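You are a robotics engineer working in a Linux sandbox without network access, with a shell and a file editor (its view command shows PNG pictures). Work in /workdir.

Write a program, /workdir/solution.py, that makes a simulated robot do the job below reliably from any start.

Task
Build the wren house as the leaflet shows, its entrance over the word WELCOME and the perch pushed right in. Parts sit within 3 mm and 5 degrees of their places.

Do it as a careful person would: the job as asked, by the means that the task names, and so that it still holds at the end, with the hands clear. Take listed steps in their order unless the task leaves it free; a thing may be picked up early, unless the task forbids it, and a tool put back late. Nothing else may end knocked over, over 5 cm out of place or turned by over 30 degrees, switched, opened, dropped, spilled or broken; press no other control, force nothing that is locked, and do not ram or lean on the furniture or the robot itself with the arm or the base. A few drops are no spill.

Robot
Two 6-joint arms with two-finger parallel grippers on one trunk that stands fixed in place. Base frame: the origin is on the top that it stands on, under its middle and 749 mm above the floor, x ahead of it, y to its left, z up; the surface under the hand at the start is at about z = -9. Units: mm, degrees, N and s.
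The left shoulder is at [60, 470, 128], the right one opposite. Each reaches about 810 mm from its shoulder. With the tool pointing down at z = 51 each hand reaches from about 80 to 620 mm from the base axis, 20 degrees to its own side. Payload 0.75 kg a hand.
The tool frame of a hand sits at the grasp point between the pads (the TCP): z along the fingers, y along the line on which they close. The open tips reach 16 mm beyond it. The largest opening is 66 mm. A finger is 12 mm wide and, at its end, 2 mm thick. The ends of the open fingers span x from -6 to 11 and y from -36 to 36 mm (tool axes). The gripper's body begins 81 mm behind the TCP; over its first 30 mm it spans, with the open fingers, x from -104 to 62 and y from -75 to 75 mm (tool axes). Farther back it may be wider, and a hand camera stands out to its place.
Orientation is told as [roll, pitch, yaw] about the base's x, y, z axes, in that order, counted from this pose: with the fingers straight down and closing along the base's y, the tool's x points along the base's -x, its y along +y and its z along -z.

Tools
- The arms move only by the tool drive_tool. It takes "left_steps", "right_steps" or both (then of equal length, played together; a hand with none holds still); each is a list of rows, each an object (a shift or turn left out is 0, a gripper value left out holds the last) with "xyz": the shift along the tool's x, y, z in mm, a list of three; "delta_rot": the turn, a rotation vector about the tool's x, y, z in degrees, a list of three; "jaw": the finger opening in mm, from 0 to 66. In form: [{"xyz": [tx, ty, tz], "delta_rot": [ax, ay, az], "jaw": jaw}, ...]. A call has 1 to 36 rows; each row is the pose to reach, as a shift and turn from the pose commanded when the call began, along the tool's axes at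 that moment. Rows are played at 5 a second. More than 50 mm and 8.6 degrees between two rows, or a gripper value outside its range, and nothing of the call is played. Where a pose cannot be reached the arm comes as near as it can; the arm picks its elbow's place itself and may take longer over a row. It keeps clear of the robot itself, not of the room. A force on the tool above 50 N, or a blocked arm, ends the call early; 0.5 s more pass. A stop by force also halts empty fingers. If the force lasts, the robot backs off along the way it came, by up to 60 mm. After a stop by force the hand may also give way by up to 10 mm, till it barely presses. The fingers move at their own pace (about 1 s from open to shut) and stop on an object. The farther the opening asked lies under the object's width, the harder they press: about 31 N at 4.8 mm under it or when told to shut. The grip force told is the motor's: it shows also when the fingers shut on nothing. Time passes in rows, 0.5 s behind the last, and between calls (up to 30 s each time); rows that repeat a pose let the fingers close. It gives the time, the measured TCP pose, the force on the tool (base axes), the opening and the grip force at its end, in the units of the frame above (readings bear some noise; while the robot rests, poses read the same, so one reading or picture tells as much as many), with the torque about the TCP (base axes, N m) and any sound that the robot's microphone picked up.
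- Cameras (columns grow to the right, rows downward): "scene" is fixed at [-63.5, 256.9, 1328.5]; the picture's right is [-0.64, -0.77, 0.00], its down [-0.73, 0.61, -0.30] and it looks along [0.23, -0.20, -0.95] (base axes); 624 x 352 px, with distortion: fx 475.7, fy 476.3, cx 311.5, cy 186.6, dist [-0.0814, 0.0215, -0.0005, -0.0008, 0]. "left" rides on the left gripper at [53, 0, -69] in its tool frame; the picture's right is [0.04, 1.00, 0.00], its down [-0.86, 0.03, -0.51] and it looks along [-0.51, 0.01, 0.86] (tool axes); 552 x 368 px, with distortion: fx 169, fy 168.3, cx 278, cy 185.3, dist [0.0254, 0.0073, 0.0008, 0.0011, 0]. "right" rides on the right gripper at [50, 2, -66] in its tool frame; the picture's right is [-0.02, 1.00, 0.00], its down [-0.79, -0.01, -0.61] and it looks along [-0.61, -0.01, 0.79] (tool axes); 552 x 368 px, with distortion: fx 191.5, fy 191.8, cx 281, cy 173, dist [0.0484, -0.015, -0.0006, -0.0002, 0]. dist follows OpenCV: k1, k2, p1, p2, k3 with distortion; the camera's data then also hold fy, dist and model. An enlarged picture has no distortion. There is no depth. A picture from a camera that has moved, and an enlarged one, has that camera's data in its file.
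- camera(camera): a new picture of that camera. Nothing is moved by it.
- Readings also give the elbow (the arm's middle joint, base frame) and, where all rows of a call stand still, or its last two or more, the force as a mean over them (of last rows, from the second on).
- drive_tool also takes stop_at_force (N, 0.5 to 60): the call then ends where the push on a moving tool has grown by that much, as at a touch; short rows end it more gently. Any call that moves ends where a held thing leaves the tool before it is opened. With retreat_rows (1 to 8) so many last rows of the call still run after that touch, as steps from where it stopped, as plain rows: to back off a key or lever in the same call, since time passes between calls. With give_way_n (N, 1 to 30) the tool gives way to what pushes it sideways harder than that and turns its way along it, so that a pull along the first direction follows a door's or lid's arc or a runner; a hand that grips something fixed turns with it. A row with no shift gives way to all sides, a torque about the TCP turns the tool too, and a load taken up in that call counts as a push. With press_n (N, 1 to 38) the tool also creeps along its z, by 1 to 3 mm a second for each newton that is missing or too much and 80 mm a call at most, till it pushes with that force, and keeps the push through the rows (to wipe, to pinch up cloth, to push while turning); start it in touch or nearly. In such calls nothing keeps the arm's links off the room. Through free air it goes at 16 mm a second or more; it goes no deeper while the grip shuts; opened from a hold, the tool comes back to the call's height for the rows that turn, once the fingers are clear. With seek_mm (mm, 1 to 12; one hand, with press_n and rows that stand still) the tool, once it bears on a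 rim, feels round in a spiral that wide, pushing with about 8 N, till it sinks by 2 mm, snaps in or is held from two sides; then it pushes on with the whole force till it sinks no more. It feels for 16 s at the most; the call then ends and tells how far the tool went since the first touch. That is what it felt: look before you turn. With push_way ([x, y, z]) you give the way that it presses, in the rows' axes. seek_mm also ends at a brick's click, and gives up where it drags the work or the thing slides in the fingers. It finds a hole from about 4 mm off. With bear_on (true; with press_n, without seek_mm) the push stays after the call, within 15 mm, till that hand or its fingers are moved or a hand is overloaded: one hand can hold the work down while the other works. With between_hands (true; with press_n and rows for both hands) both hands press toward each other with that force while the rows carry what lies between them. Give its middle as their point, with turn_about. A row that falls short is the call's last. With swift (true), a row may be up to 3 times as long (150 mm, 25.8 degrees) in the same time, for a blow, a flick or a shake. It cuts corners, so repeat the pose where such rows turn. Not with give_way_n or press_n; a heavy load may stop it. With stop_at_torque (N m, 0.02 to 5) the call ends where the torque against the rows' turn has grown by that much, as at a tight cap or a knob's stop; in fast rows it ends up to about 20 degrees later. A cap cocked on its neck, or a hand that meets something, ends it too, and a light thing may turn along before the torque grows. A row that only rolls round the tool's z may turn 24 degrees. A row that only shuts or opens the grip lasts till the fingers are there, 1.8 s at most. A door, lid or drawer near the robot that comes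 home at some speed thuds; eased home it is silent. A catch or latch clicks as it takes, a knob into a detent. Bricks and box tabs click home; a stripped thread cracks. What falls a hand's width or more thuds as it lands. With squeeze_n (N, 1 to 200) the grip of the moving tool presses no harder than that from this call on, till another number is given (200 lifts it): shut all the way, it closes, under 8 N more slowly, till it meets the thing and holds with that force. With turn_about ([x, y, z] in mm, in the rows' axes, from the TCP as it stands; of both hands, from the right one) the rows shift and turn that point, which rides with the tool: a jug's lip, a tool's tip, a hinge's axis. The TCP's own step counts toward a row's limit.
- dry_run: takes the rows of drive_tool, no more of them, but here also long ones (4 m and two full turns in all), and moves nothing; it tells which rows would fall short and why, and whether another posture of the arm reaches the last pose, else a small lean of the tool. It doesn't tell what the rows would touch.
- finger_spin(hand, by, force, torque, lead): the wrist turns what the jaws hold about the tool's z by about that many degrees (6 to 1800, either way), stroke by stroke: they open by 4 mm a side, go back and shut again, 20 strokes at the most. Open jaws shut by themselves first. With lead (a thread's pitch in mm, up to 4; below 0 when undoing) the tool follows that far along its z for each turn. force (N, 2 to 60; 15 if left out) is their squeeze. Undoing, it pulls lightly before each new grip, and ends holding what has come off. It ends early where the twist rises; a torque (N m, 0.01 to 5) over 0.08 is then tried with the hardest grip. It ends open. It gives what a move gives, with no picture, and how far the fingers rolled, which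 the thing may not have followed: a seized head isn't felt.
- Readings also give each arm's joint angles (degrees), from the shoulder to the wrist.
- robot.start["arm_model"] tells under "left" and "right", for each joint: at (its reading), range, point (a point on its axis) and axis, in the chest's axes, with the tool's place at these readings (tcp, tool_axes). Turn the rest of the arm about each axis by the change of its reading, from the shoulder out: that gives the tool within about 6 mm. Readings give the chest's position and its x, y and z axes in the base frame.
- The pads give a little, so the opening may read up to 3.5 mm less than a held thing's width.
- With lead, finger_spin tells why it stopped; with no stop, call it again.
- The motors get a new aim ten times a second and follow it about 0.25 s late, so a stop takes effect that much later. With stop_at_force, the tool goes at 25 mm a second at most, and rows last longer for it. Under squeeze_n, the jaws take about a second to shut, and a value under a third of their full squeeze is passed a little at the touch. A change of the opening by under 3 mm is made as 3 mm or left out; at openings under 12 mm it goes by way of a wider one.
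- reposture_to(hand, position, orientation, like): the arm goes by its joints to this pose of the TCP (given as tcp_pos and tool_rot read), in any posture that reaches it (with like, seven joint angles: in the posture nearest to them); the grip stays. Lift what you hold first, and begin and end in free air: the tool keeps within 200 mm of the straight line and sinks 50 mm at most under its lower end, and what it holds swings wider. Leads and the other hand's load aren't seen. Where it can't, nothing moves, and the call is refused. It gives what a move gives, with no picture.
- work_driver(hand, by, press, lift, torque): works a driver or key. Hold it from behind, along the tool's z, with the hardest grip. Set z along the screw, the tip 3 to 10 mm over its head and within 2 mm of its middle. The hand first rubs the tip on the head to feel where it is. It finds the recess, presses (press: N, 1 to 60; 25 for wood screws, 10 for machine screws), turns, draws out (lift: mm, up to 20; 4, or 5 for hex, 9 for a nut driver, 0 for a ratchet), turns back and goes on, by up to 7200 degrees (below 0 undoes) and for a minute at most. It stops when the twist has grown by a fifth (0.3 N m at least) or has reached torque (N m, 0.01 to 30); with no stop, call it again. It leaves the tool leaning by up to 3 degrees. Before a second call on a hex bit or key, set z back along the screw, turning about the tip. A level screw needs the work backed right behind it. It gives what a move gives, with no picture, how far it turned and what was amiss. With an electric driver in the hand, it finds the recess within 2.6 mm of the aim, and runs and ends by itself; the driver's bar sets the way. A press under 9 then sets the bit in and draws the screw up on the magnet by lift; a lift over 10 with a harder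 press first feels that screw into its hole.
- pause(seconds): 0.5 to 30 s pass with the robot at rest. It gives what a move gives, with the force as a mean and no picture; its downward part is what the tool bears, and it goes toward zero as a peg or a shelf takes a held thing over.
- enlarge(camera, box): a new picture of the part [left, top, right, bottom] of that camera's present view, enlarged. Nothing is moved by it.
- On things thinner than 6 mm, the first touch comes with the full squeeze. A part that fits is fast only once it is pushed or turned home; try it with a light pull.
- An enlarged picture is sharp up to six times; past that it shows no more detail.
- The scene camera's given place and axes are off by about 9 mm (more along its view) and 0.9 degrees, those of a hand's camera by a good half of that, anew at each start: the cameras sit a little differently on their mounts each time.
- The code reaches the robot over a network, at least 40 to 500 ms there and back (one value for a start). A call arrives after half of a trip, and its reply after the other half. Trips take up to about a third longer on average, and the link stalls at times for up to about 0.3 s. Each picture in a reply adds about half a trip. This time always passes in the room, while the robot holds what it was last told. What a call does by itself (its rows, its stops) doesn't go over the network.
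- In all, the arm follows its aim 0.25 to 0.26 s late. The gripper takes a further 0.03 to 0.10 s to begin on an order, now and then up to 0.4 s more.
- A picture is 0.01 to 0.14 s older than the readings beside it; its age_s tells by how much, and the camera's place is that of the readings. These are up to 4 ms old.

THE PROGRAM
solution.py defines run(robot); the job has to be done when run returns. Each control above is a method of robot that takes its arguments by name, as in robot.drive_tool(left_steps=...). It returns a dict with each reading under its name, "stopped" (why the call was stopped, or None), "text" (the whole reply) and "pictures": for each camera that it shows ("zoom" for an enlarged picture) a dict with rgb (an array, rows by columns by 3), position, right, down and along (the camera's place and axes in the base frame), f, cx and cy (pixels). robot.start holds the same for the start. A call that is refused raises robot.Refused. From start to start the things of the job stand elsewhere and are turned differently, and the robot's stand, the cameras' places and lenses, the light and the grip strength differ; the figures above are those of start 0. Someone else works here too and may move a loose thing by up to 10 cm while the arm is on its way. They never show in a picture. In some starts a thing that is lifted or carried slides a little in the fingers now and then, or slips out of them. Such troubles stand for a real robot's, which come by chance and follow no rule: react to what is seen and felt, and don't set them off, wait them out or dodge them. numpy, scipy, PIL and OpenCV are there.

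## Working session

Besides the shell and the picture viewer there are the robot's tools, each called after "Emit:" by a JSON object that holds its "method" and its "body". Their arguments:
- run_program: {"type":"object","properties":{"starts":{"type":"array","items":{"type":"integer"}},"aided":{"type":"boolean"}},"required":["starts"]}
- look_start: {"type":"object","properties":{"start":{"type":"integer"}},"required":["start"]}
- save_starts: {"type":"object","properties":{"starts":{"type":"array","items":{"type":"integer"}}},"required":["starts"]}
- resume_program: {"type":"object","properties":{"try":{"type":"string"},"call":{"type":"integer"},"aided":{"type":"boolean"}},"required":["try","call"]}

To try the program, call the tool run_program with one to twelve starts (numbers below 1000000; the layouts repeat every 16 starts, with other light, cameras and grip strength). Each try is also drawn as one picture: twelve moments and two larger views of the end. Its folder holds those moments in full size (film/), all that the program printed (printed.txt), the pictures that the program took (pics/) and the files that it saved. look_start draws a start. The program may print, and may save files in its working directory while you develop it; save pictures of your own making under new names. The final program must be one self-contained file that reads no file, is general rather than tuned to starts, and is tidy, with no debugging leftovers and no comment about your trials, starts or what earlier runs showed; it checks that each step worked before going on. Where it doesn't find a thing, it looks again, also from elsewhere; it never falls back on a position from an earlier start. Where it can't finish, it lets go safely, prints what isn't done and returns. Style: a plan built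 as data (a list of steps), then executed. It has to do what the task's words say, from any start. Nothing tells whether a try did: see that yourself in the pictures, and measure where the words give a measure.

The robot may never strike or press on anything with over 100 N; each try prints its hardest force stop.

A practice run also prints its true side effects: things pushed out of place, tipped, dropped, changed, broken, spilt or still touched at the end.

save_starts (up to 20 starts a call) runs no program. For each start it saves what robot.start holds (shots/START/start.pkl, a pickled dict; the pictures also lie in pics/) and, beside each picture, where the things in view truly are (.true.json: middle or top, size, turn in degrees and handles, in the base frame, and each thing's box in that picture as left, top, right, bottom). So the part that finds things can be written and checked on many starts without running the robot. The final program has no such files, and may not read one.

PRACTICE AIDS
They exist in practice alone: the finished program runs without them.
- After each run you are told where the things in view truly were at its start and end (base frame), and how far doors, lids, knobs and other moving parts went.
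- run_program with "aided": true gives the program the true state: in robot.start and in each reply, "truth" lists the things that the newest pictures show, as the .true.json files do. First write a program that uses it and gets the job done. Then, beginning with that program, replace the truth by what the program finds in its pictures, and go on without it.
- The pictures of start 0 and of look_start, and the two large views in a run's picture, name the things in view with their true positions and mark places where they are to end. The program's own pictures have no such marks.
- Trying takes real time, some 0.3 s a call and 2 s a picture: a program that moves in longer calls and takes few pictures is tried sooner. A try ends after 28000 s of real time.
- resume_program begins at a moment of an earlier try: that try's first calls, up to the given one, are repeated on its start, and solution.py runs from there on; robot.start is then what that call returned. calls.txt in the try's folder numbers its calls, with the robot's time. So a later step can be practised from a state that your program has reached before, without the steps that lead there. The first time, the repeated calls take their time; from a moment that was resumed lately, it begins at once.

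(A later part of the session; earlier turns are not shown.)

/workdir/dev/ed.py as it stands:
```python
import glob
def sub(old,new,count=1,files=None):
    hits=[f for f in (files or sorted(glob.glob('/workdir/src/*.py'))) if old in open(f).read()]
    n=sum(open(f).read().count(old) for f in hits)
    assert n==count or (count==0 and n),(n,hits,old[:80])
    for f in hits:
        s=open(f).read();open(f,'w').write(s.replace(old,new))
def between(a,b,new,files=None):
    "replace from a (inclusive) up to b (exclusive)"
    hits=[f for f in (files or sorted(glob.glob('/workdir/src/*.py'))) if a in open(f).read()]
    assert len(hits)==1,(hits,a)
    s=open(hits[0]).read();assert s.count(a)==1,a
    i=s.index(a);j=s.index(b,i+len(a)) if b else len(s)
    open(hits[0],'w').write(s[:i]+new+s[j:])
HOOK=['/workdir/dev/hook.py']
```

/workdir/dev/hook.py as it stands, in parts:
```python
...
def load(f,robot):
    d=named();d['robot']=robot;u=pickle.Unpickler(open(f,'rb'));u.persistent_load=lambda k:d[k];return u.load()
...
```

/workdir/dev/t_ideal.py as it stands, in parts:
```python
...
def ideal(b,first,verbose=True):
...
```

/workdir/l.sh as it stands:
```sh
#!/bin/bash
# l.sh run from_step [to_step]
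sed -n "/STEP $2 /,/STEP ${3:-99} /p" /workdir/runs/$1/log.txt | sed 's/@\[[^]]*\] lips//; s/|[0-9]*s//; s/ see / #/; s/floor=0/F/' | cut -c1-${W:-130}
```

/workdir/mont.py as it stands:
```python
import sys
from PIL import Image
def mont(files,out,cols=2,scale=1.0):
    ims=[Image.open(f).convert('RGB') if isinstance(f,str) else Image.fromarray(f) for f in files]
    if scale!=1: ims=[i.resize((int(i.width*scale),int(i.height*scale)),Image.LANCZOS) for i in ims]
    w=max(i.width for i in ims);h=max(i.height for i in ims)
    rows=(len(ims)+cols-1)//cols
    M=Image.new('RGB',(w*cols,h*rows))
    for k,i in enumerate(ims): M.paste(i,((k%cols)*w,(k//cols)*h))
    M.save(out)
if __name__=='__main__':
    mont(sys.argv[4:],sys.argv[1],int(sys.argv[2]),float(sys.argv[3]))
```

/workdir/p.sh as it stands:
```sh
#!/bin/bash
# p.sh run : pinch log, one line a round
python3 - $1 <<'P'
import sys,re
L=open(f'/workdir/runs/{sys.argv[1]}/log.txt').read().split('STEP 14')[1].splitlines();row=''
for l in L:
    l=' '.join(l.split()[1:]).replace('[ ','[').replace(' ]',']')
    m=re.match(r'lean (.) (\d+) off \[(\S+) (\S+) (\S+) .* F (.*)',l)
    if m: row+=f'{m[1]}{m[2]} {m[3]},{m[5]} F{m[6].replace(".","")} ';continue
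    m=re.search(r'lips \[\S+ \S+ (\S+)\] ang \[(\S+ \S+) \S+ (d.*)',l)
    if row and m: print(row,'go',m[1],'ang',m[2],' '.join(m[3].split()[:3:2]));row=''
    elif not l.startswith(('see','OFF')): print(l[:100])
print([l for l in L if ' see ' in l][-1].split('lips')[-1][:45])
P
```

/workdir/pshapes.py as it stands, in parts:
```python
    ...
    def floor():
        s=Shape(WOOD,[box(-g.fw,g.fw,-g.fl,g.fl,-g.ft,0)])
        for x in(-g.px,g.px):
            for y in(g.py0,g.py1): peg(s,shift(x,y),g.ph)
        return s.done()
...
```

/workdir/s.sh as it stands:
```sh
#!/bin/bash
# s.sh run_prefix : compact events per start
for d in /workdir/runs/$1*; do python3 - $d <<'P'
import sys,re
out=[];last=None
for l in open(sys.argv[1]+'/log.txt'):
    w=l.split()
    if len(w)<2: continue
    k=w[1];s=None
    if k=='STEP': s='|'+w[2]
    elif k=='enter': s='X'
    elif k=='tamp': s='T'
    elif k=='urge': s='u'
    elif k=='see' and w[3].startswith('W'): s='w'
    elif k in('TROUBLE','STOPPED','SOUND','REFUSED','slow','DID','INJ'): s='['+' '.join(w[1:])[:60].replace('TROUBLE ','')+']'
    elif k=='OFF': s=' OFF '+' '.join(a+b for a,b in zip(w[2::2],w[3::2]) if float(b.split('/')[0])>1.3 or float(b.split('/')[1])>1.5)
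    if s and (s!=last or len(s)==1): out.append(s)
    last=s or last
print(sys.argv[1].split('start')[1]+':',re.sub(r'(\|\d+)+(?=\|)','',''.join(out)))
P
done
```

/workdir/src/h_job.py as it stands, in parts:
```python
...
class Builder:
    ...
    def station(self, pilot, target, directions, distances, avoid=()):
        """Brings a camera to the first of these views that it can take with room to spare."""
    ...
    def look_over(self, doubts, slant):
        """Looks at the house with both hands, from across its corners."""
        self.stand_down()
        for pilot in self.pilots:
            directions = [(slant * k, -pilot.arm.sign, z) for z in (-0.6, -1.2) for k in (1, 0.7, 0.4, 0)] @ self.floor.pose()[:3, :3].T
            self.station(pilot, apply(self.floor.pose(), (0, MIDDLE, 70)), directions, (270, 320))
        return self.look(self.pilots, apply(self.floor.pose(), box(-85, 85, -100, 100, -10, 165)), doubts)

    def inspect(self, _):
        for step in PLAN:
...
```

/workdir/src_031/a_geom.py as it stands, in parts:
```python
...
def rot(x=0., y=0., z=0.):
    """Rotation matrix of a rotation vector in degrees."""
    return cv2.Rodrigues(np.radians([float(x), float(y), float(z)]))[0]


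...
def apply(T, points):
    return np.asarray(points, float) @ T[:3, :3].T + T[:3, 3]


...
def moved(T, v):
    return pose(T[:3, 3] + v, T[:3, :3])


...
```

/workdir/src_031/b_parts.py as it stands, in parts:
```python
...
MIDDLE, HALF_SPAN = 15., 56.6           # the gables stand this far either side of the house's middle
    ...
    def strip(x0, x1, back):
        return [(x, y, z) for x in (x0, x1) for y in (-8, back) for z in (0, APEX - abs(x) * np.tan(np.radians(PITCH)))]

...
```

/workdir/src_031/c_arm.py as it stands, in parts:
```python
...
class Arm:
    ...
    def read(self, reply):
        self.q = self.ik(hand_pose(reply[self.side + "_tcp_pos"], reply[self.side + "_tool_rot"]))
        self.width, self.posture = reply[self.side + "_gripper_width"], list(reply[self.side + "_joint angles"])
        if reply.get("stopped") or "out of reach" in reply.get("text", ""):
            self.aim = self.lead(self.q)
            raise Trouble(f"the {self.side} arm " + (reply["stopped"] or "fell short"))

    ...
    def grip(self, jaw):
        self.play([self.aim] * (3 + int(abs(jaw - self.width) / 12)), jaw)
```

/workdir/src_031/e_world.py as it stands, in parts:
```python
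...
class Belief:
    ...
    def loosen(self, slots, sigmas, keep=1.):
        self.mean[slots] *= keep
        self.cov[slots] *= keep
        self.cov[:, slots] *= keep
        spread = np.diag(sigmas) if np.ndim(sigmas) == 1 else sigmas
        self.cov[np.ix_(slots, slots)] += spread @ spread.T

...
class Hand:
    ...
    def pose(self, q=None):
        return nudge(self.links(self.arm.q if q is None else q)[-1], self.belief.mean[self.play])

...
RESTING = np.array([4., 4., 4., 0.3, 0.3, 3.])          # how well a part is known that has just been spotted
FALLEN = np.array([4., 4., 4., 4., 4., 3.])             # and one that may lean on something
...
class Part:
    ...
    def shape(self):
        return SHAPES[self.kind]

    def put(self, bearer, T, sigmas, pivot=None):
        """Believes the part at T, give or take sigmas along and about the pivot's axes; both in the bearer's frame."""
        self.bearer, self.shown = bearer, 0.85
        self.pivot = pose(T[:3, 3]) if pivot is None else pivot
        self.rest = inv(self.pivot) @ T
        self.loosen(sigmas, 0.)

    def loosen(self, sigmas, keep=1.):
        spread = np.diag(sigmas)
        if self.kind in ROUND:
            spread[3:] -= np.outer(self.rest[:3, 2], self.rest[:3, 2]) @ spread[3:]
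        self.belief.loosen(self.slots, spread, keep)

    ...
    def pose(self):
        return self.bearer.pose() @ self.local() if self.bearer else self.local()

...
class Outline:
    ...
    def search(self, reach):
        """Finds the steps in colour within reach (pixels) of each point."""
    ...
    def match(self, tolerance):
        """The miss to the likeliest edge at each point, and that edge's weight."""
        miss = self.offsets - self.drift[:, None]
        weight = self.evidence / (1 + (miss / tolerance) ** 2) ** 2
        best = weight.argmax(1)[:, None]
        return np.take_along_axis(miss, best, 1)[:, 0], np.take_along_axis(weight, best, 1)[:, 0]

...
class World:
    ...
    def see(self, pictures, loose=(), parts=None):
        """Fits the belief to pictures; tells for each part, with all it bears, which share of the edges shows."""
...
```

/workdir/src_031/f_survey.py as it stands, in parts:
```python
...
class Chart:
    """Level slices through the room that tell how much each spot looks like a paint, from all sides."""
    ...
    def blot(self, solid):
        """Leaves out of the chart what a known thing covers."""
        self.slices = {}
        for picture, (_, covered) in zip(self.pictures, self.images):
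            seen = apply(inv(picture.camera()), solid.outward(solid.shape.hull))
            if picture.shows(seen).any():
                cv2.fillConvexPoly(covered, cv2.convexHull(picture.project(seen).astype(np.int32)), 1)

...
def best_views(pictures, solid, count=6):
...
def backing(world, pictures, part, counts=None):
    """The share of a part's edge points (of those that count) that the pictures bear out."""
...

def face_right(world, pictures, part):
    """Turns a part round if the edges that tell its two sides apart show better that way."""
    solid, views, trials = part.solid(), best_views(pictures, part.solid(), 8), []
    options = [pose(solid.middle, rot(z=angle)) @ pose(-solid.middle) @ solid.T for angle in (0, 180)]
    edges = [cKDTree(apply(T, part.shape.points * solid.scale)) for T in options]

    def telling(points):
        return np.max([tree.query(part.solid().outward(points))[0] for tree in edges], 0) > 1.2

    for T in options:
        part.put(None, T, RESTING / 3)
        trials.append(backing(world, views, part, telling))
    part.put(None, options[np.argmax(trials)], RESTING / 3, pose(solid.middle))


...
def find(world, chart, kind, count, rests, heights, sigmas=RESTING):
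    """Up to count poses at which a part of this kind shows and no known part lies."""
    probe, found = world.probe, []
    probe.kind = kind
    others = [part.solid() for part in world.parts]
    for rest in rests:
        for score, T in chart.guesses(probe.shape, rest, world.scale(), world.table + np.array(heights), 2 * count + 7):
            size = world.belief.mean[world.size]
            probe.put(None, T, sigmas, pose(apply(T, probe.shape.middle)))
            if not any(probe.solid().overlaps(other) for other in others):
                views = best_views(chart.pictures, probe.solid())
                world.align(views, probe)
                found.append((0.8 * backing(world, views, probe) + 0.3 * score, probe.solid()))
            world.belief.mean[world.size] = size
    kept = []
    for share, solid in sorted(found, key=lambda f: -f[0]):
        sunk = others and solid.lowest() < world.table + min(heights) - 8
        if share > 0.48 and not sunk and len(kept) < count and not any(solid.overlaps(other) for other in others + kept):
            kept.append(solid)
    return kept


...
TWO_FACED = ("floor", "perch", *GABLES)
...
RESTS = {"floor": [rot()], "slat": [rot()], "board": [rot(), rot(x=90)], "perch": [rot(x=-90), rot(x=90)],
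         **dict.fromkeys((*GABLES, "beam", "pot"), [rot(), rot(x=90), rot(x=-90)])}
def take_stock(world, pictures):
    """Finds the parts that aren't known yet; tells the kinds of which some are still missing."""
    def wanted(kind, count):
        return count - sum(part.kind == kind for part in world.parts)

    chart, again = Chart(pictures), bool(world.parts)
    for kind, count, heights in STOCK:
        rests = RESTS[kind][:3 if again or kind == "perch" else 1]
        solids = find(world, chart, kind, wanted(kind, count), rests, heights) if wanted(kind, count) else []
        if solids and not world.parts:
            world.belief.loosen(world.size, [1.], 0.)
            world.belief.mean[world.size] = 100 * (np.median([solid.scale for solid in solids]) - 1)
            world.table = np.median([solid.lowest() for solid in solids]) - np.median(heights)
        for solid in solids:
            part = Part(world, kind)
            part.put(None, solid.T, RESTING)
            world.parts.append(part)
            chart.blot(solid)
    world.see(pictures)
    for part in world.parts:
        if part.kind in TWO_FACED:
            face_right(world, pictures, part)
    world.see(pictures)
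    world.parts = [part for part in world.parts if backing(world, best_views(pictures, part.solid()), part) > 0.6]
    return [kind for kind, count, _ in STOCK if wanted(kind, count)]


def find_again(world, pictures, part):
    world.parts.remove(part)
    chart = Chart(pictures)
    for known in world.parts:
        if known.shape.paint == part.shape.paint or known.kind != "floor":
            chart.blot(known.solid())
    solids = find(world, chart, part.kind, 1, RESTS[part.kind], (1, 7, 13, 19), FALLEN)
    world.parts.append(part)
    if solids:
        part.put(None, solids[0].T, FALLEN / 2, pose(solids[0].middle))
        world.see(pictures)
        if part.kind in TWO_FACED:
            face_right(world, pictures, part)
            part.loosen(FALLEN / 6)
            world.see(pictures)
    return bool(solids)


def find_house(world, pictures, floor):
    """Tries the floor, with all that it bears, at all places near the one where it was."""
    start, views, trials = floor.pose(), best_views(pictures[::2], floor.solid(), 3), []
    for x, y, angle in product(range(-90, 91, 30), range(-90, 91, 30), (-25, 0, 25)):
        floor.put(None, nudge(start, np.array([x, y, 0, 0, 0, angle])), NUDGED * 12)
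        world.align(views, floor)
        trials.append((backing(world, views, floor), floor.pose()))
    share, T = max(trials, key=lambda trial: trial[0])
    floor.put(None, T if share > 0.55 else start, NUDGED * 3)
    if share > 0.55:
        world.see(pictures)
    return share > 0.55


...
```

```bash
cd /workdir && for s in 37 33; do W=140 ./l.sh 032_start$s 14 | grep -v TRUTH | sed -n '/INJ drop/,$p' | head -12; W=140 ./l.sh 032_start$s 14 | grep -B4 "INJ drop"; done;  W=140 ./l.sh 032_start35 14 | grep -B3 -A40 "INJ drop" | grep -v lean
```

```text
953 INJ drop at [239.5 -61.6  45.9]
955 grip 10.3
955 TROUBLE left the tool
956 grip 10.3
965 #184 WWF.84 perch=0.00  [0. 0.3 3.2] ang [0. 0. 0.] d[0. 0. 0. 0. 0. 0.]
965 TROUBLE the perch fell
1063 TROUBLE the perch is lost
1159 TROUBLE the perch is lost
1211 TROUBLE a place is out of the left hand's reach
1251 TROUBLE the perch is lost
1347 TROUBLE the perch is lost
1443 TROUBLE the perch is lost
949  lean l 6 off [-3.5 -2.1  1.1 -0.2  0.2 -0.5] trim [ 0.1  0.   0.  -0.1 -0.   0.1] F [-1.  2. -1.]
950  lean r 6 off [-0.6  3.3  0.6  0.1  0.  -0.4] trim [-0.   0.  -0.1 -0.1  0.1  0.1] F [ -6. -10.   1.]
951 #183 F.92 perch=0.73  [0.3 -0.8 7.9] ang [2.4 1.5 0.3] d[0. -0.4 0.7 -0.1 2.8 0.2]
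952  lean l 6 off [-2.9 -2.4  1.6 -0.3 -0.  -0.4] trim [ 0.3  0.   0.  -0.1 -0.1  0.2] F [-1.  4.  0.]
953 INJ drop at [239.5 -61.6  45.9]
912 INJ drop at [256.4 -75.2  54.2]
914 grip 10.9
914 TROUBLE left the tool
915 grip 10.9
924 #164 WWF.88 perch=0.00  [-0.3 -0.1 3.9] ang [-0. -0. 0.] d[0. 0. 0. 0. 0. 0.]
924 TROUBLE the perch fell
1022 DID refind [  1.    0.   -0.  264.2   0.    0.    1.  376.7   0.   -1.    0.    9. ]
1022 grasp right 63.2 jaw 32 tip [  0.    1.  -26.4] z [0.  0.7 0.7] q [ 51.   8. 128.  75.  28.  74.]
1022 grasp left 4.0 jaw 32 tip [  0.    1.  -26.4] z [0.  0.8 0.6] q [-74.  71.  11.  13. 132.  19.]
1026 #165 WWperch=0.18 @[255.5 376.3 9.4 0.7]
1026 TROUBLE the perch isn't where it was
1045 DID refind [  1.    0.   -0.1 376.5   0.1  -0.    1.  252.7   0.   -1.   -0.    6. ]
900 #161 F.79 perch=0.81  [-0.3 0.8 18.7] ang [-1.4 -1. 0. ] d[-0.5 0.3 0.3 0.1 -0.7 -0.1]
906 #162 F.80 perch=0.81  [-0.4 0.4 18.6] ang [-0.5 -0.4 -0.1] d[-0.5 0.3 0.3 0.1 -1.1 -0.1]
910 #163 F.76 perch=0.74  [0.2 0.2 13.2] ang [-0.4 -0.1 -0.1] d[-0.6 0.3 0.4 0.1 -0.9 -0.2]
911  lean l 4 off [-4.5 -1.2 -0.5  0.3  0.3 -0.4] trim [0. 0. 0. 0. 0. 0.] F [-2.  2. -3.]
912 INJ drop at [256.4 -75.2  54.2]
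1258 #209 F.86 perch=0.74  [0.5 0.2 19.6] ang [-0.4 0.1 -0.1] d[-0.1 0.1 -0.1 0. -0.3 -0. ]
1262 #210 F.80 perch=0.80  [0. 0.1 13.5] ang [-0.2 0.3 -0.2] d[0. 0.1 -0.4 0.1 -0.1 -0.2]
1264 INJ drop at [252.8 -62.4  51.5]
1266 grip 11.4
1266 TROUBLE left the tool
1267 grip 11.4
1276 #211 WWF.82 perch=0.63  [0.1 0.1 13.2] ang [-0.8 2. -0. ] d[-0.2 0.1 -9. -0.8 2. -0. ]
1276 DID reckon 
1283 grip 0.0
1286 #212 F.76 perch=0.86  [-0.3 0.5 14. ] ang [-4. 0.4 -0. ] d[-0.3 -0.2 -9.8 -4. 0.4 -0. ]
1290 #213 F.75 perch=0.83  [0. 0.3 14.1] ang [-4.1 0.3 -0. ] d[-0. -0.4 -9.9 -4.1 0.3 -0. ]
1299 #214 F.73 perch=0.78  [-0. 0.1 14. ] ang [-5. -0. -0.] d[-0.1 -0.6 -9.4 -5. -0. -0. ]
1302 #215 F.74 perch=0.74  [0. 0.9 13.9] ang [-1.2 -2.7 0. ] d[0.5 0.9 -9.5 -1.2 -2.7 0. ]
1305 #216 F.77 perch=0.74  [0. 0.9 13.6] ang [1.2 -4. 0. ] d[0.8 1.4 -9.4 1.2 -4. 0. ]
1308 #217 F.76 perch=0.64  [-0.4 1.3 12.9] ang [2.9 0.2 0. ] d[-0.5 2.1 -8.8 2.9 0.2 0. ]
1311 #218 WWF.69 perch=0.48  [-0.5 1.5 11.4] ang [3.6 3.9 -0. ] d[-1.4 2.5 -7.3 3.6 3.9 -0. ]
1314 #219 WWF.73 perch=0.58  [0.8 -2.4 16.6] ang [3.5 17.4 -0. ] d[-2.9 -1.4 -12.5 3.5 17.4 -0. ]
1324 #220 F.73 perch=0.74  [3.1 -0. 5. ] ang [-0.1 14.9 -0. ] d[0.9 0.1 3.5 -0.1 14.9 -0. ]
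1329 #221 WF.80 perch=0.67  [3.6 -0.8 4.5] ang [2.9 17.1 -0. ] d[1.3 -0.3 4.3 2.9 17.1 -0. ]
1329 tamp
1336 grip 0.0
1339 #222 WF.75 perch=0.84  [0.8 1.6 11. ] ang [-0.6 16.1 -0. ] d[-1.2 1.7 -2.3 -0.6 16.1 -0. ]
1343 #223 F.75 perch=0.79  [1.2 1.1 11. ] ang [-0.3 16.8 -0. ] d[-0.7 1.1 -2.3 -0.3 16.8 -0. ]
1350 #224 F.78 perch=0.76  [1.3 1.1 11. ] ang [-0.4 16.9 -0. ] d[-0.4 1. -2.3 -0.4 16.9 -0. ]
1360 #225 WWF.76 perch=0.63  [2.9 -3.1 8.9] ang [1.6 16.7 -0. ] d[-0.1 -2.6 -3.4 1.6 16.7 -0. ]
1365 #226 F.83 perch=0.63  [1.8 -1.7 8. ] ang [2.6 16.7 -0. ] d[-1.3 -0.8 -2.3 2.6 16.7 -0. ]
1365 tamp
1372 grip 0.0
1375 #227 F.71 perch=0.62  [1.8 -1.7 9.5] ang [2.4 16.7 -0. ] d[-1.1 -0.7 -3.7 2.4 16.7 -0. ]
```

```bash
cd /workdir && cat v.sh; python3 - <<'E'
import cv2,numpy as np
ims=[cv2.imread(f'/workdir/runs/{r}/v{n:03d}.jpg') for r,n in(('032_start37',184),('032_start35',212),('032_start35',218))]
w=max(i.shape[1] for i in ims)
cv2.imwrite('/workdir/pics/a.png',np.vstack([np.pad(i,((0,0),(0,w-i.shape[1]),(0,0))) for i in ims]))
E
```

```text
#!/bin/bash
# v.sh run cols scale n...
r=$1;c=$2;s=$3;shift 3;python3 /workdir/mont.py /workdir/pics/a.png $c $s $(for n in "$@";do printf "/workdir/runs/$r/v%03d.jpg " $n;done)
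```

View /workdir/pics/a.png

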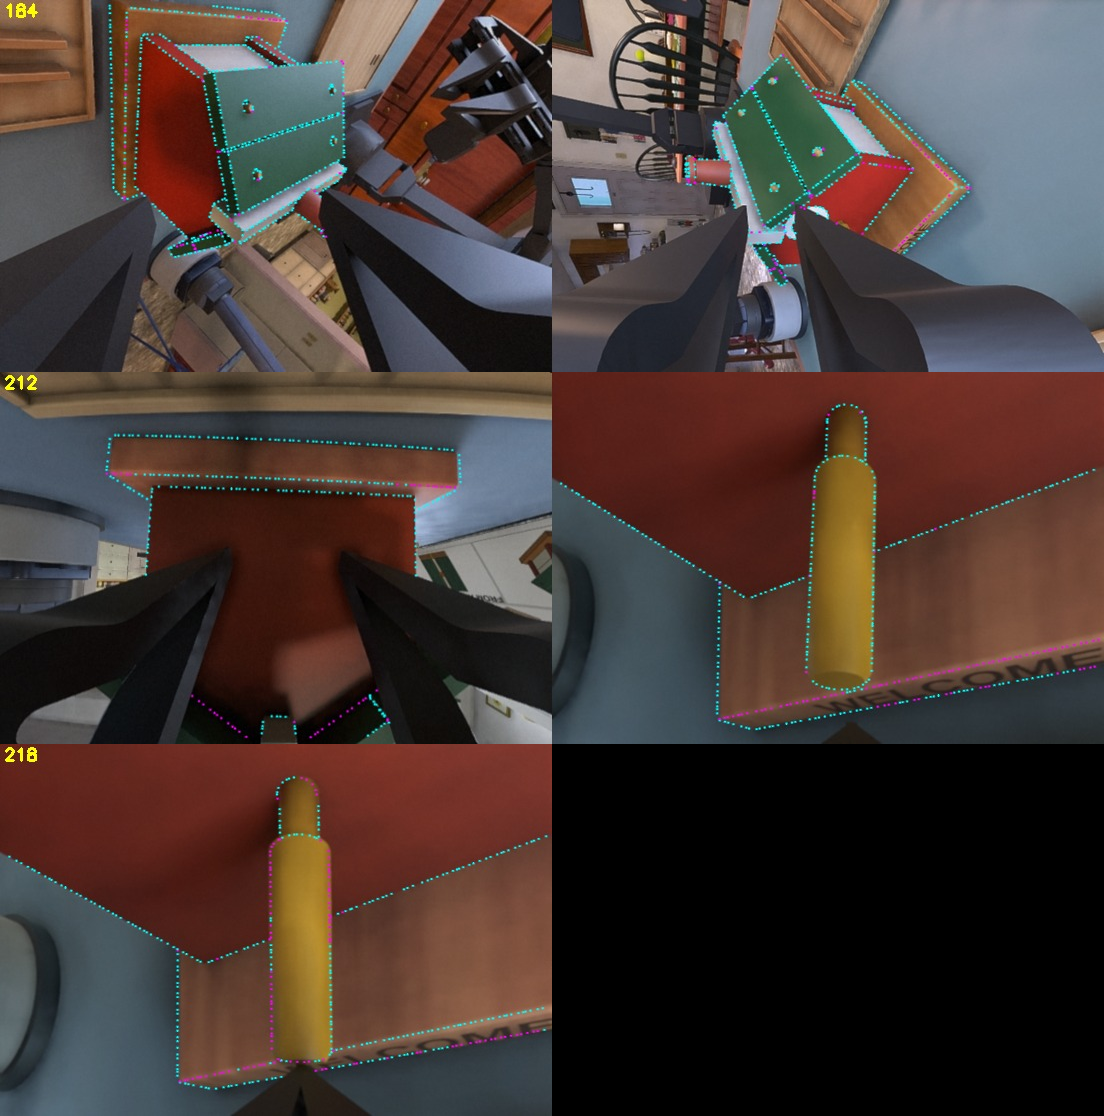

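```bash
cd /workdir && for r in 029 030; do ./s.sh $r | grep -o "^[0-9]*:\||14[^|]*" | tr -d '\n' | sed 's/\([0-9]*:\)/ \1/g'; echo; done; ./p.sh 029_start20 | cut -c1-150 | head -70; ./p.sh 032_start38 | sed -n '/INJ/,$p' | cut -c1-150
```

```text
 10: 12:|14wXw 13: 14: 15:|14wXw 18:|14w 20:|14[REFUSED reposture_to it found no way there; nothing moved][the right arm fell short]wXwwTwTwTw 7:|14wwT
 30:|14Xw 32:|14wwww 33:|14ww 35:|14www 37: 38: 40: 57:|14[REFUSED reposture_to it found no way there; nothing moved][the right arm fell short]w[REFUSED reposture_to it found no way there; nothing moved][the right arm fell short]wwwwT 59:|14w 61:
pushed right in real 1480 cpu 154
grasp right 7.5 jaw 31 tip [0. 0.9 -24.4] z [0. 0.8 0.6] q [45. 21. 110. 54. 56. 106.]
REFUSED reposture_to it found no way there; nothing moved
TROUBLE the right arm fell short
grasp right 8.0 jaw 31 tip [0. 0.9 -24.4] z [0. 0.8 0.6] q [45. 21. 108. 54. 56. -73.]
grip 10.3
enter False
l4 0.6,0.7 F[0 2 0] r4 -0.1,-0.1 F[-7 -11 3]  go 14.4 ang 0.6 0.3 d[0.5 1.7
l6 -0.6,-0.4 F[2 4 -3] r6 -0.3,-0.6 F[-8 -14 2]  go 14.3 ang 0.9 0.3 d[0.4 1.7
l9 -0.3,-0.6 F[3 6 -2] r9 -0.3,-0.6 F[-6 -16 2]  go 13.7 ang 1. 0.2 d[0.5 1.6
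l11 -0.5,-0.5 F[2 7 -4] r11 -0.1,-0.7 F[-9 -21 2]  go 13.3 ang 1. -0.1 d[0.5 1.6
l14 0.1,0.2 F[2 11 -2] r14 0.1,-0.8 F[-8 -24 2]  go 12.7 ang 1.1 -0.2 d[0.4 1.9
l16 -2.2,-0.7 F[-0 13 -3] r16 1.5,-0.7 F[-5 -21 1]  go 12.9 ang 1.4 -1.1 d[0.7 1.4
l19 -0.6,0.3 F[2 15 -3] r19 0.1,0.4 F[-6 -23 2]  go 10.7 ang 0.6 1.2 d[1. 1.1
l19 -2.,-0.5 F[2 13 -6] r19 -0.2,0.4 F[-7 -25 1]  go 10. ang 0.8 1. d[1.2 0.7
l21 -1.2,-0.4 F[6 14 -6] r21 -0.1,2.2 F[-6 -23 2]  go 5.5 ang -1.9 0.6 d[1.5 1.1
l21 -1.3,-0.4 F[6 15 -5] r21 0.6,1.4 F[-6 -26 3]  go 1.3 ang -1.1 -0.4 d[1.5 1.3
l21 -1.3,-0.4 F[5 13 -5] r21 0.5,1.1 F[-5 -25 3]  go 0.9 ang -0.9 -0.6 d[3.9 -0.3
l24 -4.,-1. F[1 16 -8] r24 -0.7,1.1 F[-6 -26 1]  go 0.7 ang -1.1 -0.9 d[8.2 -3.4
l26 -2.8,0. F[4 18 -6] r26 -4.,1.5 F[-6 -29 2]  go 1. ang -1.2 -1.2 d[16.9 -9.3
letgo
grip 0.0
l4 -0.1,0.6 F[0 3 2] r4 0.6,-0.3 F[-5 -10 2]  go -2.9 ang -1.6 -0.8 d[0.2 4.7
l4 1.1,0.9 F[4 3 1] r4 1.8,-2.2 F[-2 -8 5]  go -2.7 ang -1.5 -0.7 d[0.7 4.6
l6 0.7,0.1 F[6 2 -2] r6 -1.1,0.4 F[-2 -5 4]  go -1.7 ang -1.5 2. d[0.9 3.5
tamp
grip 0.0
l4 -0.3,1. F[2 2 1] r4 0.6,-0.1 F[-4 -10 3]  go 0. ang -4.1 0.8 d[-0.1 -0.6
l7 -2.8,-0.1 F[0 2 -3] r7 -1.6,-3.2 F[-5 -11 4]  go 0.2 ang -4.1 0.6 d[0.1 -0.7
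tamp
grip 0.0
l4 -0.5,0.3 F[3 1 -0] r4 0.9,-0.9 F[-6 -11 3]  go 0. ang -3.4 -0.2 d[0.5 -0.1
l6 -1.5,0.2 F[1 3 -2] r6 0.1,-2.8 F[-7 -12 4]  go 0.1 ang -3.3 -0.7 d[0.6 -0.2
tamp
STEP 15 look the house over real 2121 cpu 180
END
1051|1399s see 194 floor=0.86 @[249.6 11.8 8.
INJ drop at [249.1 -60.5 56.1]
grip 11.0
TROUBLE left the tool
grip 11.0
l4 -1.3,0.3 F[1 0 -3]  go 1.1 ang -0.2 -1.9 d[-0.1 2.5
DID reckon
grip 0.0
l4 -3.1,-0.5 F[-2 2 -3] r4 0.1,-0.4 F[-6 -10 2]  go -0.5 ang -1.4 -1.1 d[0.2 4.6
l4 -2.2,-0.2 F[2 0 -3] r4 1.7,0.4 F[-3 -8 4]  go -2.4 ang -0.7 -0.6 d[0.7 6.6
l4 -0.9,-0.3 F[-1 4 -3] r4 1.1,-0.9 F[-3 -10 4]  go -2.4 ang 0.2 0.2 d[1.1 6.6
l6 -0.5,-0.2 F[0 5 -2] r6 -0.2,0.6 F[-1 -8 4]  go -2.2 ang -1.6 3.2 d[1.2 6.4
tamp
grip 0.0
l4 -3.7,-0.1 F[-2 2 -3] r4 -0.2,0.3 F[-6 -8 3]  go 0.2 ang -4.2 -1.4 d[0.2 -0.
l6 -2.5,1.7 F[-4 5 1] r6 0.9,-2.1 F[-4 -11 4]  go -0.3 ang -2. -1. d[0.5 0.4
tamp
STEP 15 look the house over real 2032 cpu 226
END
1004|1285s see 188 floor=0.80 @[252.2 10.9 14
```

```bash
cd /workdir && cat > dev/t21.py <<'E'
import glob,re,pickle,sys,numpy as np
for d in sorted(sum((glob.glob(f'/workdir/runs/{r}*') for r in sys.argv[1:]),[])):
    L=open(d+'/log.txt').read()
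    if 'STEP 14' not in L: continue
    f=None;out=[]
    for l in L.split('STEP 14')[1].splitlines():
        l=' '.join(l.split()[1:]).replace('[ ','[').replace(' ]',']')
        if l.startswith('letgo') or (l.startswith('INJ') and out): break
        m=re.match(r'lean r (\d+)',l)
        if m: f=m[1]
        m=re.search(r'lips \[\S+ \S+ (\S+)\] .* d\[(\S+) \S+ (\S+)',l)
        if m and f:
            s=np.array([float(m[2]),float(m[3])])
            if not out: s0=s
            sl=np.linalg.norm(s-s0)
            out.append(f'{f}:{float(m[1]):.0f}'+(f'(s{sl:.0f})' if sl>1.5 else ''));f=None
    print(d.split('/')[-1],' '.join(out))
E
python3 dev/t21.py 029 030 031 032; python3 - <<'E'
import pickle
for r in('031_start30','032_start38','032_start40'):
    f=open(f'/workdir/runs/{r}/rec.pkl','rb');pickle.load(f);seq=[]
    while 1:
        try: n,kw,rep=pickle.load(f)
        except EOFError: break
        for t in rep.get('truth',[]):
            if t['name']=='perch':
                s=(t['centre'],t['yaw'],t['tilt'])
                if not seq or seq[-1]!=s: seq.append(s)
    print(r,seq[-8:])
E
```

```text
029_start10 4:14 7:14 9:13 12:12 12:11 14:8 14:5 14:2 14:-0(s2) 14:-0(s2) 16:-0(s2)
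029_start12 4:14 6:14 9:14 11:14 4:12 6:11 9:10 9:8 9:6 9:3 9:1 9:-0 12:-0
029_start13 4:13 4:11 4:10 7:5 7:0 7:-0 9:-0
029_start15 4:14 6:14 9:14 12:14 4:12 7:8 7:6 7:3 7:0 7:-0 9:-0
029_start18 4:13 6:13 9:13 12:12 14:9 14:9 16:4 16:-1 16:-1 19:-1(s2)
029_start20 4:14 6:14 9:14 11:13 14:13 16:13 19:11 19:10 21:6 21:1 21:1(s4) 24:1(s9) 26:1(s20)
029_start7 4:16 7:16 9:16 12:15 14:15 16:11 16:7 16:3 16:1 16:1 19:1 22:1 24:1 26:2 29:2
030_start30 4:13 6:13 9:12 9:9 9:8 9:6 9:4 9:1 9:-0 9:-0 11:-0
030_start32 4:12 7:10 7:9 7:8 7:5 7:4 7:2 7:-0 7:-0 9:-0
030_start33 4:13 6:9 6:5 6:2 6:-0 6:-0(s2) 9:-0(s2)
030_start35 4:14 6:14 9:13 12:13 14:12 16:11 16:9 16:7 16:6 19:2 19:-0 19:-0 22:-0
030_start57 4:15 7:15 9:15 11:15 14:14 16:12 16:10 16:9 16:7 16:4 16:1 16:1 19:1
030_start59 4:13 6:12 9:11 9:10 9:8 9:6 9:3 9:1 9:-0 9:-0 12:-1
030_start61 4:13 6:11 6:9 6:8 6:7 9:3 9:-1 9:-1 12:-1(s2)
031_start30 4:14 6:13 6:13(s3) 9:11(s3) 9:10(s2) 9:7(s2) 9:4(s2) 9:1(s2) 9:0 12:0
031_start40 
032_start33 
032_start35 4:14 6:14 9:14 12:13 14:11(s2) 14:17(s4) 4:11(s7) 4:11(s5) 4:11(s4) 4:11(s5) 4:11(s5) 4:11(s3) 4:11(s5) 4:11(s5) 4:11(s4) 4:11(s5) 4:11(s5)
032_start37 4:11 6:8
032_start38 4:11 4:10 4:7 4:4
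032_start40 4:4 4:1(s3) 4:-0(s5) 4:-0(s4) 6:-0(s4)
031_start30 [([252.0, -65.0, 53.0], -177.0, 92), ([253.0, -63.0, 53.0], -178.0, 92), ([253.0, -62.0, 53.0], -178.0, 92), ([254.0, -62.0, 53.0], -177.0, 92), ([254.0, -62.0, 53.0], -178.0, 92), ([254.0, -62.0, 53.0], -177.0, 92), ([254.0, -62.0, 52.0], -177.0, 92), ([254.0, -63.0, 52.0], -177.0, 93)]
032_start38 [([247.0, -51.0, 56.0], -3.0, 86), ([247.0, -51.0, 55.0], -5.0, 88), ([248.0, -50.0, 55.0], -1.0, 88), ([249.0, -50.0, 55.0], -1.0, 88), ([249.0, -49.0, 55.0], -1.0, 88), ([249.0, -48.0, 55.0], -1.0, 88), ([249.0, -48.0, 55.0], -1.0, 89), ([248.0, -47.0, 55.0], -2.0, 90)]
032_start40 [([259.0, -66.0, 48.0], 0.0, 89), ([259.0, -64.0, 48.0], 0.0, 89), ([259.0, -62.0, 48.0], 0.0, 89), ([258.0, -58.0, 48.0], -2.0, 89), ([258.0, -57.0, 48.0], -2.0, 89), ([258.0, -56.0, 48.0], -1.0, 90), ([259.0, -55.0, 48.0], -1.0, 89), ([259.0, -55.0, 48.0], -1.0, 88)]
```

```bash
cd /workdir && for d in runs/029* runs/030*; do r=$(basename $d); grep -q "STEP 15" $d/log.txt || continue; echo -n "$r $(grep -A1 'STEP 14' $d/log.txt | grep -o '\-2[0-9]\.[0-9]*\] z' | head -1) "; W=200 ./l.sh $r 14 15 | grep -B3 "letgo\|tamp" | grep "#" | sed 's/.*perch=//; s/ d\[.*//; s/  */ /g; s/\[ /[/g; s/ \]/]/g' | tr '\n' '|'; grep -o "per .*" $d/log.txt | tail -1; done; ls runs/030_start57 | grep -v "^s[0-9t]\|^v[0-9]"
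```

```text
029_start10 -26.] z 0.86 [1.1 -1.7 -0.5] ang [5.4 3.2 -0.2]|per 0.7/0.3
029_start12 -25.] z 0.64 [1.1 -1.4 -0.1] ang [4.9 3.5 -0.2]|per 0.9/1.0
029_start13 -27.] z 0.82 [1.8 -2.3 -0.3] ang [5.7 4.7 0.]|per 1.3/0.1
029_start15 -25.8] z 0.82 [-0. 0.1 -0.3] ang [2.3 1.4 0.5]|per 1.0/0.8
029_start18 -26.3] z 0.81 [2.2 -3.1 -0.6] ang [2.7 1.7 0.]|per 1.3/0.6
029_start20 -24.4] z 0.82 [-0.2 -0.1 1.] ang [-1.2 -1.2 0.3]|0.87 [1.5 -1.7 -1.7] ang [-1.5 2. -0.]|0.88 [-0.1 0.8 0.2] ang [-4.1 0.6 -0.]|0.86 [-0.2 0.7 0.1] ang [-3.3 -0.7 0.]|per 1.2/0.7
029_start7  0.77 [0. -0.7 1.8] ang [-0.2 1.1 0.2]|0.78 [0.3 -1.4 -2.1] ang [-0.3 0.5 0.]|per 1.2/0.4
030_start30 -27.8] z 0.81 [2. -3.5 -0.3] ang [7. 4.5 -0.4]|0.92 [0.1 -0.3 -0.7] ang [-0.2 0.1 -0.]|0.95 [0.1 -0.3 -0.6] ang [-0.5 -0.1 -0.]|per 1.7/0.3
030_start32 -26.2] z 0.71 [1.7 -2.2 -0.3] ang [5.2 3. 0.]|0.71 [0.2 -0.1 -0.1] ang [-0.2 -0.6 -0.]|0.63 [0. 0.3 -0.3] ang [0.2 -0.5 -0.]|per 1.2/0.5
030_start33 -26.4] z 0.76 [2. -3.7 -0.5] ang [3.6 2.2 -0.1]|0.85 [0.2 -0.2 0.1] ang [-0.1 0.3 -0.]|0.73 [0.3 -0.4 -0.2] ang [0.4 0.5 0.]|per 0.9/0.8
030_start35 -27.2] z 0.70 [2. -4. -0.1] ang [5.8 3.6 -0.4]|0.76 [2. -3.5 0.9] ang [-0.1 -0. 0.]|0.59 [-0.3 -0. -0.6] ang [-0.3 0. -0.]|per 1.9/0.1
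030_start57 -28.1] z 0.76 [0.1 -0.4 0.6] ang [0.4 0.7 0.1]|0.82 [0. -0.3 1.2] ang [0.7 0.7 0.]|0.81 [0. -0.3 1.2] ang [0.7 0.8 0.]|0.87 [-0.4 0.8 -0.1] ang [-0.5 -1.3 0.]|0.78 [0. 0.3 0.2] ang [-0.3 -1.2 0.]|0.65 [0.3 -0.2 0.1] ang [1.3 -0.2 -0.]|per 1.2/1.4
030_start59 -26.1] z 0.81 [1.4 -2.3 -0.6] ang [4.2 2.3 0.1]|0.89 [0.2 -0.2 0.1] ang [-0.1 -0.4 0.]|0.86 [-0.1 -0.1 -0.3] ang [0.5 -0. 0.]|per 1.2/0.6
030_start61 -27.] z 0.82 [1.6 -2.6 -0.8] ang [1.7 1.3 -0.2]|0.86 [0.2 -0.4 -0.4] ang [-0.3 -0.2 -0.]|0.89 [0.2 -0.4 -0.3] ang [-0. -0.1 -0.]|per 1.5/0.1
calls.txt
film
film.png
log.txt
pics
printed.txt
rec.pkl
solution.py
```

```bash
cd /workdir/dev && cat > e1.py <<'E'
from ed import *
sub('''            self.station(pilot, apply(self.floor.pose(), (0, MIDDLE, 70)), directions, (270, 320))
''','''            self.station(pilot, apply(self.floor.pose(), (0, MIDDLE, 70)), directions, (270, 320))
            if pilot.arm.width < 60:
                pilot.arm.grip(66)
''')
E
python3 e1.py; cat t_survey2.py t14.py; python3 t14.py 032_start33 "plain gable" 2>&1 | tail -30
```

```text
import common
from common import *
from multiprocessing import Pool
def f(run):
    n=int(run.split('start')[1])
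    try:
        b,pics=redo_survey(run);b.survey(None)
    except Exception as e: return f'{run} ERR {e!r}'
    tr,s=truth_parts(n);out=[]
    for p in b.world.parts:
        d=min(np.linalg.norm((apply(T,SHAPES[k].middle*s)-p.solid().middle)[:2])+(abs(wrap(heading(T)-heading(p.pose())))>90)*100*(k in GABLES+('floor',)) for k,T in tr if k==p.kind)
        out.append((p.kind[:3],d,backing(b.world,best_views(pics,p.solid()),p)))
    return f'{run} scale {b.world.scale()-s:.3f} worst {max(out,key=lambda o:o[1])[0]} {max(o[1] for o in out):.1f} least '+' '.join(f'{k} {x:.2f}' for k,_,x in sorted(out,key=lambda o:o[2])[:3])+f' leaf {b.world.fixtures[3].T[:2,3].round()} {heading(b.world.fixtures[3].T):.0f} site {b.floor_site()[:2,3]}'
runs=sys.argv[1:] or [os.path.basename(r) for p in ('023','024','029','030') for r in sorted(glob.glob(f'/workdir/runs/{p}_*'))]
with Pool(os.cpu_count()) as P:
    for l in P.imap(f,runs): print(l,flush=True)
import common
from common import *
b,pics=redo_survey(sys.argv[1]);K=sys.argv[2]
_b=common.backing
def bk(w,v,p,c=None):
    r=_b(w,v,p,c)
    if K in p.kind: print(p.kind,c is None,p.solid().middle,round(heading(p.pose())),round(p.solid().lowest()-w.table,1),round(p.solid().scale,3),round(r,2))
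    return r
common.backing=bk
_g=Chart.guesses
def g(s,shape,*a):
    r=_g(s,shape,*a)
    if any(shape is v for k,v in SHAPES.items() if K in k): print([(round(float(x),2),T[:3,3].round().tolist()) for x,T in r])
    return r
Chart.guesses=g
try: b.survey(None)
except Trouble as e: print(e)
for p in b.world.parts: print(p.kind,p.solid().middle,round(heading(p.pose())),round(p.solid().lowest()-b.world.table,1), round(_b(b.world,best_views(pics,p.solid()),p),2))
for k,T in truth_parts(int(sys.argv[1].split('start')[1]))[0]:
    if K in k: print(k,T[:3,3],round(heading(T)))
[(0.43, [387.0, 282.0, 1.0]), (0.33, [452.0, 277.0, 1.0]), (0.19, [454.0, 325.0, -6.0]), (0.16, [395.0, 327.0, -6.0]), (0.15, [388.0, 236.0, -6.0]), (0.15, [650.0, 342.0, 1.0]), (0.14, [578.0, 168.0, 1.0]), (0.13, [441.0, 255.0, 1.0]), (0.13, [584.0, 72.0, 1.0]), (0.12, [431.0, 268.0, 1.0]), (0.12, [447.0, 226.0, -6.0])]
plain gable True [388.94 280.82  63.57] 90 7.5 1.019 0.57
plain gable True [454.53 280.73  64.47] 89 8.7 1.019 0.47
plain gable True [456.54 321.16  53.47] 120 -1.6 1.01 0.19
plain gable True [391.04 326.56  58.06] 54 2.8 1.014 0.12
plain gable True [387.21 236.91  52.74] 113 -2.1 1.007 0.13
plain gable True [650.48 341.96  62.48] 11 7.4 1.011 0.13
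plain gable True [573.87 171.19  61.7 ] 169 6.7 1.008 0.17
plain gable True [441.01 252.38  63.88] 35 8.5 1.015 0.16
plain gable True [579.66  70.18  57.21] 36 2.4 1.007 0.27
plain gable True [435.51 266.47  57.46] 165 2.2 1.013 0.13
plain gable True [444.97 229.88  49.51] 56 -5.4 1.008 0.14
plain gable False [388.42 280.24  65.63] 90 10.3 1.015 0.87
plain gable False [388.42 280.24  65.63] -90 10.3 1.015 0.14
plain gable True [388.48 280.21  66.14] 90 10.7 1.015 0.87
not found: plain gable
slat [ 418.28 -294.31   14.83] 93 17.0 0.93
slat [ 413.38 -228.8    14.52] 94 16.8 0.94
slat [ 422.63 -140.63   14.42] 93 16.5 0.93
slat [ 415.2  -358.94   14.2 ] 88 16.6 0.91
floor [369.34 -28.76  11.29] -87 2.0 0.9
plain gable [388.48 280.21  66.14] 90 10.7 0.87
board [317.99 214.81  23.59] 90 10.2 0.93
board [341.8  260.55  23.9 ] 97 10.6 0.93
board [256.07 344.35  23.65] 90 10.3 0.84
board [256.93 214.38  23.49] 90 10.1 0.81
beam [ 243.32 -225.3    23.99] 90 9.6 0.83
pot [ 284.07 -263.32   20.4 ] 0 9.2 0.86
perch [ 280.59 -326.44    9.34] 100 10.5 0.85
plain gable [454.   280.     3.46] -90
```

```bash
cd /workdir/dev && cat > e1.py <<'E'
from ed import *
sub("if share > 0.48 and not sunk","if share > 0.38 and not sunk")
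sub('''    world.parts = [part for part in world.parts if backing(world, best_views(pictures, part.solid()), part) > 0.6]
''','''    world.parts = [part for part in world.parts if borne_out(world, pictures, part)]
''')
sub('''def face_right(world, pictures, part):''','''def borne_out(world, pictures, part):
    return backing(world, best_views(pictures, part.solid()), part) > 0.6


def face_right(world, pictures, part):''')
between('''def find_again(world, pictures, part):''','''def find_house(''','''def find_again(world, pictures, part):
    """Searches the pictures for a loose part that has been lost; tells whether it was found."""
    was, chart = part.pose(), Chart(pictures)
    world.parts.remove(part)
    for known in world.parts:
        if known.shape.paint == part.shape.paint or known.kind != "floor":
            chart.blot(known.solid())
    solids = find(world, chart, part.kind, 1, RESTS[part.kind], (1, 7, 13, 19), FALLEN)
    world.parts.append(part)
    for solid in solids:
        part.put(None, solid.T, FALLEN / 2, pose(solid.middle))
        world.see(pictures)
        if part.kind in TWO_FACED:
            face_right(world, pictures, part)
            part.loosen(FALLEN / 6)
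            world.see(pictures)
        if borne_out(world, pictures, part):
            return True
    part.put(None, was, RESTING)
    return False


''')
E
python3 e1.py; sed -i "s/('023','024','029','030')/('023','024','029','030','031','032')/" t_survey2.py; timeout 570 python3 t_survey2.py $(ls ../runs | grep "^03[012]") | cut -c1-110
```

```text
030_start30 scale 0.001 worst sla 4.1 least pot 0.81 per 0.83 flo 0.83 leaf [512. -20.] -2 site [255.   0.]
030_start32 scale 0.001 worst boa 6.8 least per 0.73 pot 0.84 bea 0.86 leaf [495. -78.] -2 site [255.   0.]
030_start33 scale -0.002 worst per 3.0 least bea 0.82 boa 0.82 boa 0.84 leaf [526. -30.] 1 site [255.   0.]
030_start35 scale 0.001 worst boa 3.6 least pot 0.84 flo 0.86 per 0.86 leaf [486.   8.] 4 site [255.  15.]
030_start37 scale -0.001 worst boa 2.7 least per 0.83 pla 0.87 pot 0.88 leaf [544. -80.] -6 site [245. -10.]
030_start38 scale 0.001 worst ent 7.4 least per 0.81 pla 0.83 ent 0.84 leaf [530.  10.] 0 site [255.  -5.]
030_start40 scale 0.001 worst boa 4.9 least pot 0.86 bea 0.87 pla 0.87 leaf [545. -15.] 5 site [255.   0.]
030_start57 scale 0.000 worst sla 6.5 least per 0.77 pot 0.84 bea 0.87 leaf [486.  45.] -6 site [255.  20.]
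030_start59 scale 0.002 worst sla 5.1 least pla 0.83 bea 0.83 pot 0.84 leaf [521.  20.] -1 site [255.   0.]
030_start61 scale 0.001 worst flo 6.3 least pot 0.84 per 0.87 sla 0.87 leaf [544.  15.] 1 site [255.  30.]
031_start30 scale 0.001 worst sla 4.8 least pot 0.78 per 0.82 flo 0.83 leaf [514. -20.] -4 site [255.   0.]
031_start32 scale 0.000 worst boa 5.5 least per 0.74 pot 0.84 bea 0.85 leaf [494. -78.] -4 site [255.   0.]
031_start33 scale -0.002 worst per 2.6 least boa 0.81 bea 0.83 boa 0.83 leaf [525. -30.] 0 site [255.   0.]
031_start37 scale -0.001 worst boa 2.9 least per 0.82 pot 0.85 sla 0.88 leaf [544. -78.] -6 site [245.   0.]
031_start38 scale 0.002 worst ent 7.8 least per 0.83 ent 0.83 pla 0.84 leaf [531.  10.] 1 site [255.  -5.]
031_start40 scale 0.001 worst boa 4.9 least pot 0.85 bea 0.87 pla 0.87 leaf [545. -15.] 5 site [255.   0.]
032_start32 scale -0.006 worst boa 74.2 least per 0.82 pot 0.84 pla 0.85 leaf [545. -28.] -2 site [225. -20.]
032_start33 scale -0.003 worst sla 3.0 least boa 0.81 bea 0.83 boa 0.84 leaf [526. -30.] 1 site [255.   0.]
032_start35 scale 0.001 worst pla 4.9 least pot 0.84 flo 0.85 per 0.86 leaf [484.   8.] 4 site [255.  15.]
032_start37 scale -0.001 worst boa 3.1 least per 0.81 pla 0.87 pot 0.88 leaf [544. -80.] -6 site [245.   0.]
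032_start38 scale 0.002 worst ent 7.2 least per 0.81 ent 0.84 pla 0.84 leaf [534.  10.] 1 site [255.  -5.]
032_start40 scale 0.001 worst boa 3.8 least pot 0.85 bea 0.86 pla 0.87 leaf [546. -15.] 6 site [255.   0.]
```

```bash
cd /workdir/dev && cat > t22.py <<'E'
from t_ideal import *
from multiprocessing import Pool
import io,contextlib
def f(a):
    b=load('030_start30/state2.pkl');b.origins={};b.lay_floor=lambda _:None
    for p in b.world.parts:
        if p is not b.floor: p.put(None,moved(p.pose(),(0,a[1]*.7,0)),RESTING)
    b.floor.put(None,pose((a[0],a[1],b.floor.pose()[2,3]),rot(z=a[2])),RESTING)
    s=io.StringIO()
    with contextlib.redirect_stdout(s): ideal(b,2)
    return f'{a} '+s.getvalue().strip()
with Pool(2) as P:
    for l in P.imap(f,eval(sys.argv[1])): print(l[:230],flush=True)
E
timeout 570 python3 t22.py "list(product((225,275,325),(-80,-40,0,40,80),(0,)))+[(255,0,-9),(255,0,9),(255,60,-9),(255,60,9),(255,-60,-9),(255,-60,9)]"
```

```text
(225, -80, 0) l1 r61 l1 r7 l18 l9 l3 l6 r1 r4 r8 r8 r5 r4 r5 poke:l2z[-0.  -0.9 -0.5] calls 433
(225, -40, 0) l1 l10 l7 l7 l2 l3 r1 r5 r9 r9 r7 r3 r5 poke:l1z[-0.  -0.8 -0.6] calls 487
(225, 0, 0) l1 l3 l6 l6 l1 l1 r2 r7 r16 r8 r8 r3 r5 poke:l1z[-0.  -0.8 -0.6] calls 401
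(225, 40, 0) l1 l1 l6 l6 l1 l1 r3 r9 l67 r2 l19 TROUBLE 10 the left hand finds no free way ['fit', 'insert', 'travel', 'route'] calls 233
(225, 80, 0) l1 l1 l6 l6 l1 l1 r5 r11 l66 r2 l66 TROUBLE 10 no hand can get at the slat ['fit', 'fetch', 'pick'] calls 220
(275, -80, 0) l2 r61 l1 r6 l23 l1 l23 l9 l4 l7 r1 r6 r6 r6 r7 r4 r5 poke:l1z[-0.  -0.8 -0.6] calls 448
(275, -40, 0) l1 l11 l12 l7 l2 l4 r1 r7 r7 r7 r8 r3 r5 poke:l1z[-0.  -0.8 -0.6] calls 399
(275, 0, 0) l1 l5 l7 l6 l1 l2 r2 r9 r8 r6 r10 r3 r5 poke:l1z[-0.  -0.8 -0.6] calls 406
(275, 40, 0) l1 l2 l6 l6 l1 l1 r4 r11 r10 r7 r13 r4 r5 poke:l1z[-0.  -0.8 -0.6] calls 401
(275, 80, 0) l1 l1 l6 l6 l1 l1 l6 r14 r15 r9 r17 l4 r5 poke:l1z[-0.  -0.8 -0.6] calls 401
(325, -80, 0) l3 r61 l1 r6 r66 l1 r15 l15 l5 l13 r1 r9 r4 r5 r15 r3 r5 poke:l1z[-0.  -0.8 -0.6] calls 447
(325, -40, 0) l1 l14 TROUBLE 3 the left hand finds no free way ['fit', 'insert', 'travel', 'route'] calls 37
(325, 0, 0) l1 l6 l11 l6 l1 l3 r3 r13 r4 r6 r13 r4 r5 poke:l1z[-0.  -0.8 -0.6] calls 396
(325, 40, 0) l1 l3 l7 l6 l1 l2 r5 r16 r5 r8 r17 r5 r5 poke:l1z[-0.  -0.8 -0.6] calls 392
(325, 80, 0) l1 l1 l6 l6 l1 l1 l6 TROUBLE 8 the left hand finds no free way ['fit', 'insert', 'travel', 'route'] calls 159
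(255, 0, -9) l1 l3 l7 l6 l1 l2 r2 r7 r15 r7 r8 r3 r5 poke:l1z[-0.1 -0.8 -0.6] calls 400
(255, 0, 9) l1 l5 l6 l6 l1 l2 r2 r10 r9 r7 r10 r3 r5 poke:l1z[-0.2 -0.9 -0.5] calls 405
(255, 60, -9) l1 l1 l6 l6 l1 l1 r4 r9 r63 r2 r62 TROUBLE 10 no hand can get at the slat ['fit', 'fetch', 'pick'] calls 214
(255, 60, 9) l1 l1 l6 l6 l1 l1 r4 r15 r10 r7 r16 r5 r5 poke:l1z[-0.2 -0.9 -0.5] calls 391
(255, -60, -9) l1 l10 l19 l1 l19 l6 l2 l6 r1 r5 r8 r7 r6 r4 r5 poke:l1z[-0.1 -0.8 -0.6] calls 420
(255, -60, 9) l1 r61 l1 r12 TROUBLE 3 the left hand finds no place to look from ['fit', 'insert', 'post_watcher', 'station'] calls 57
```

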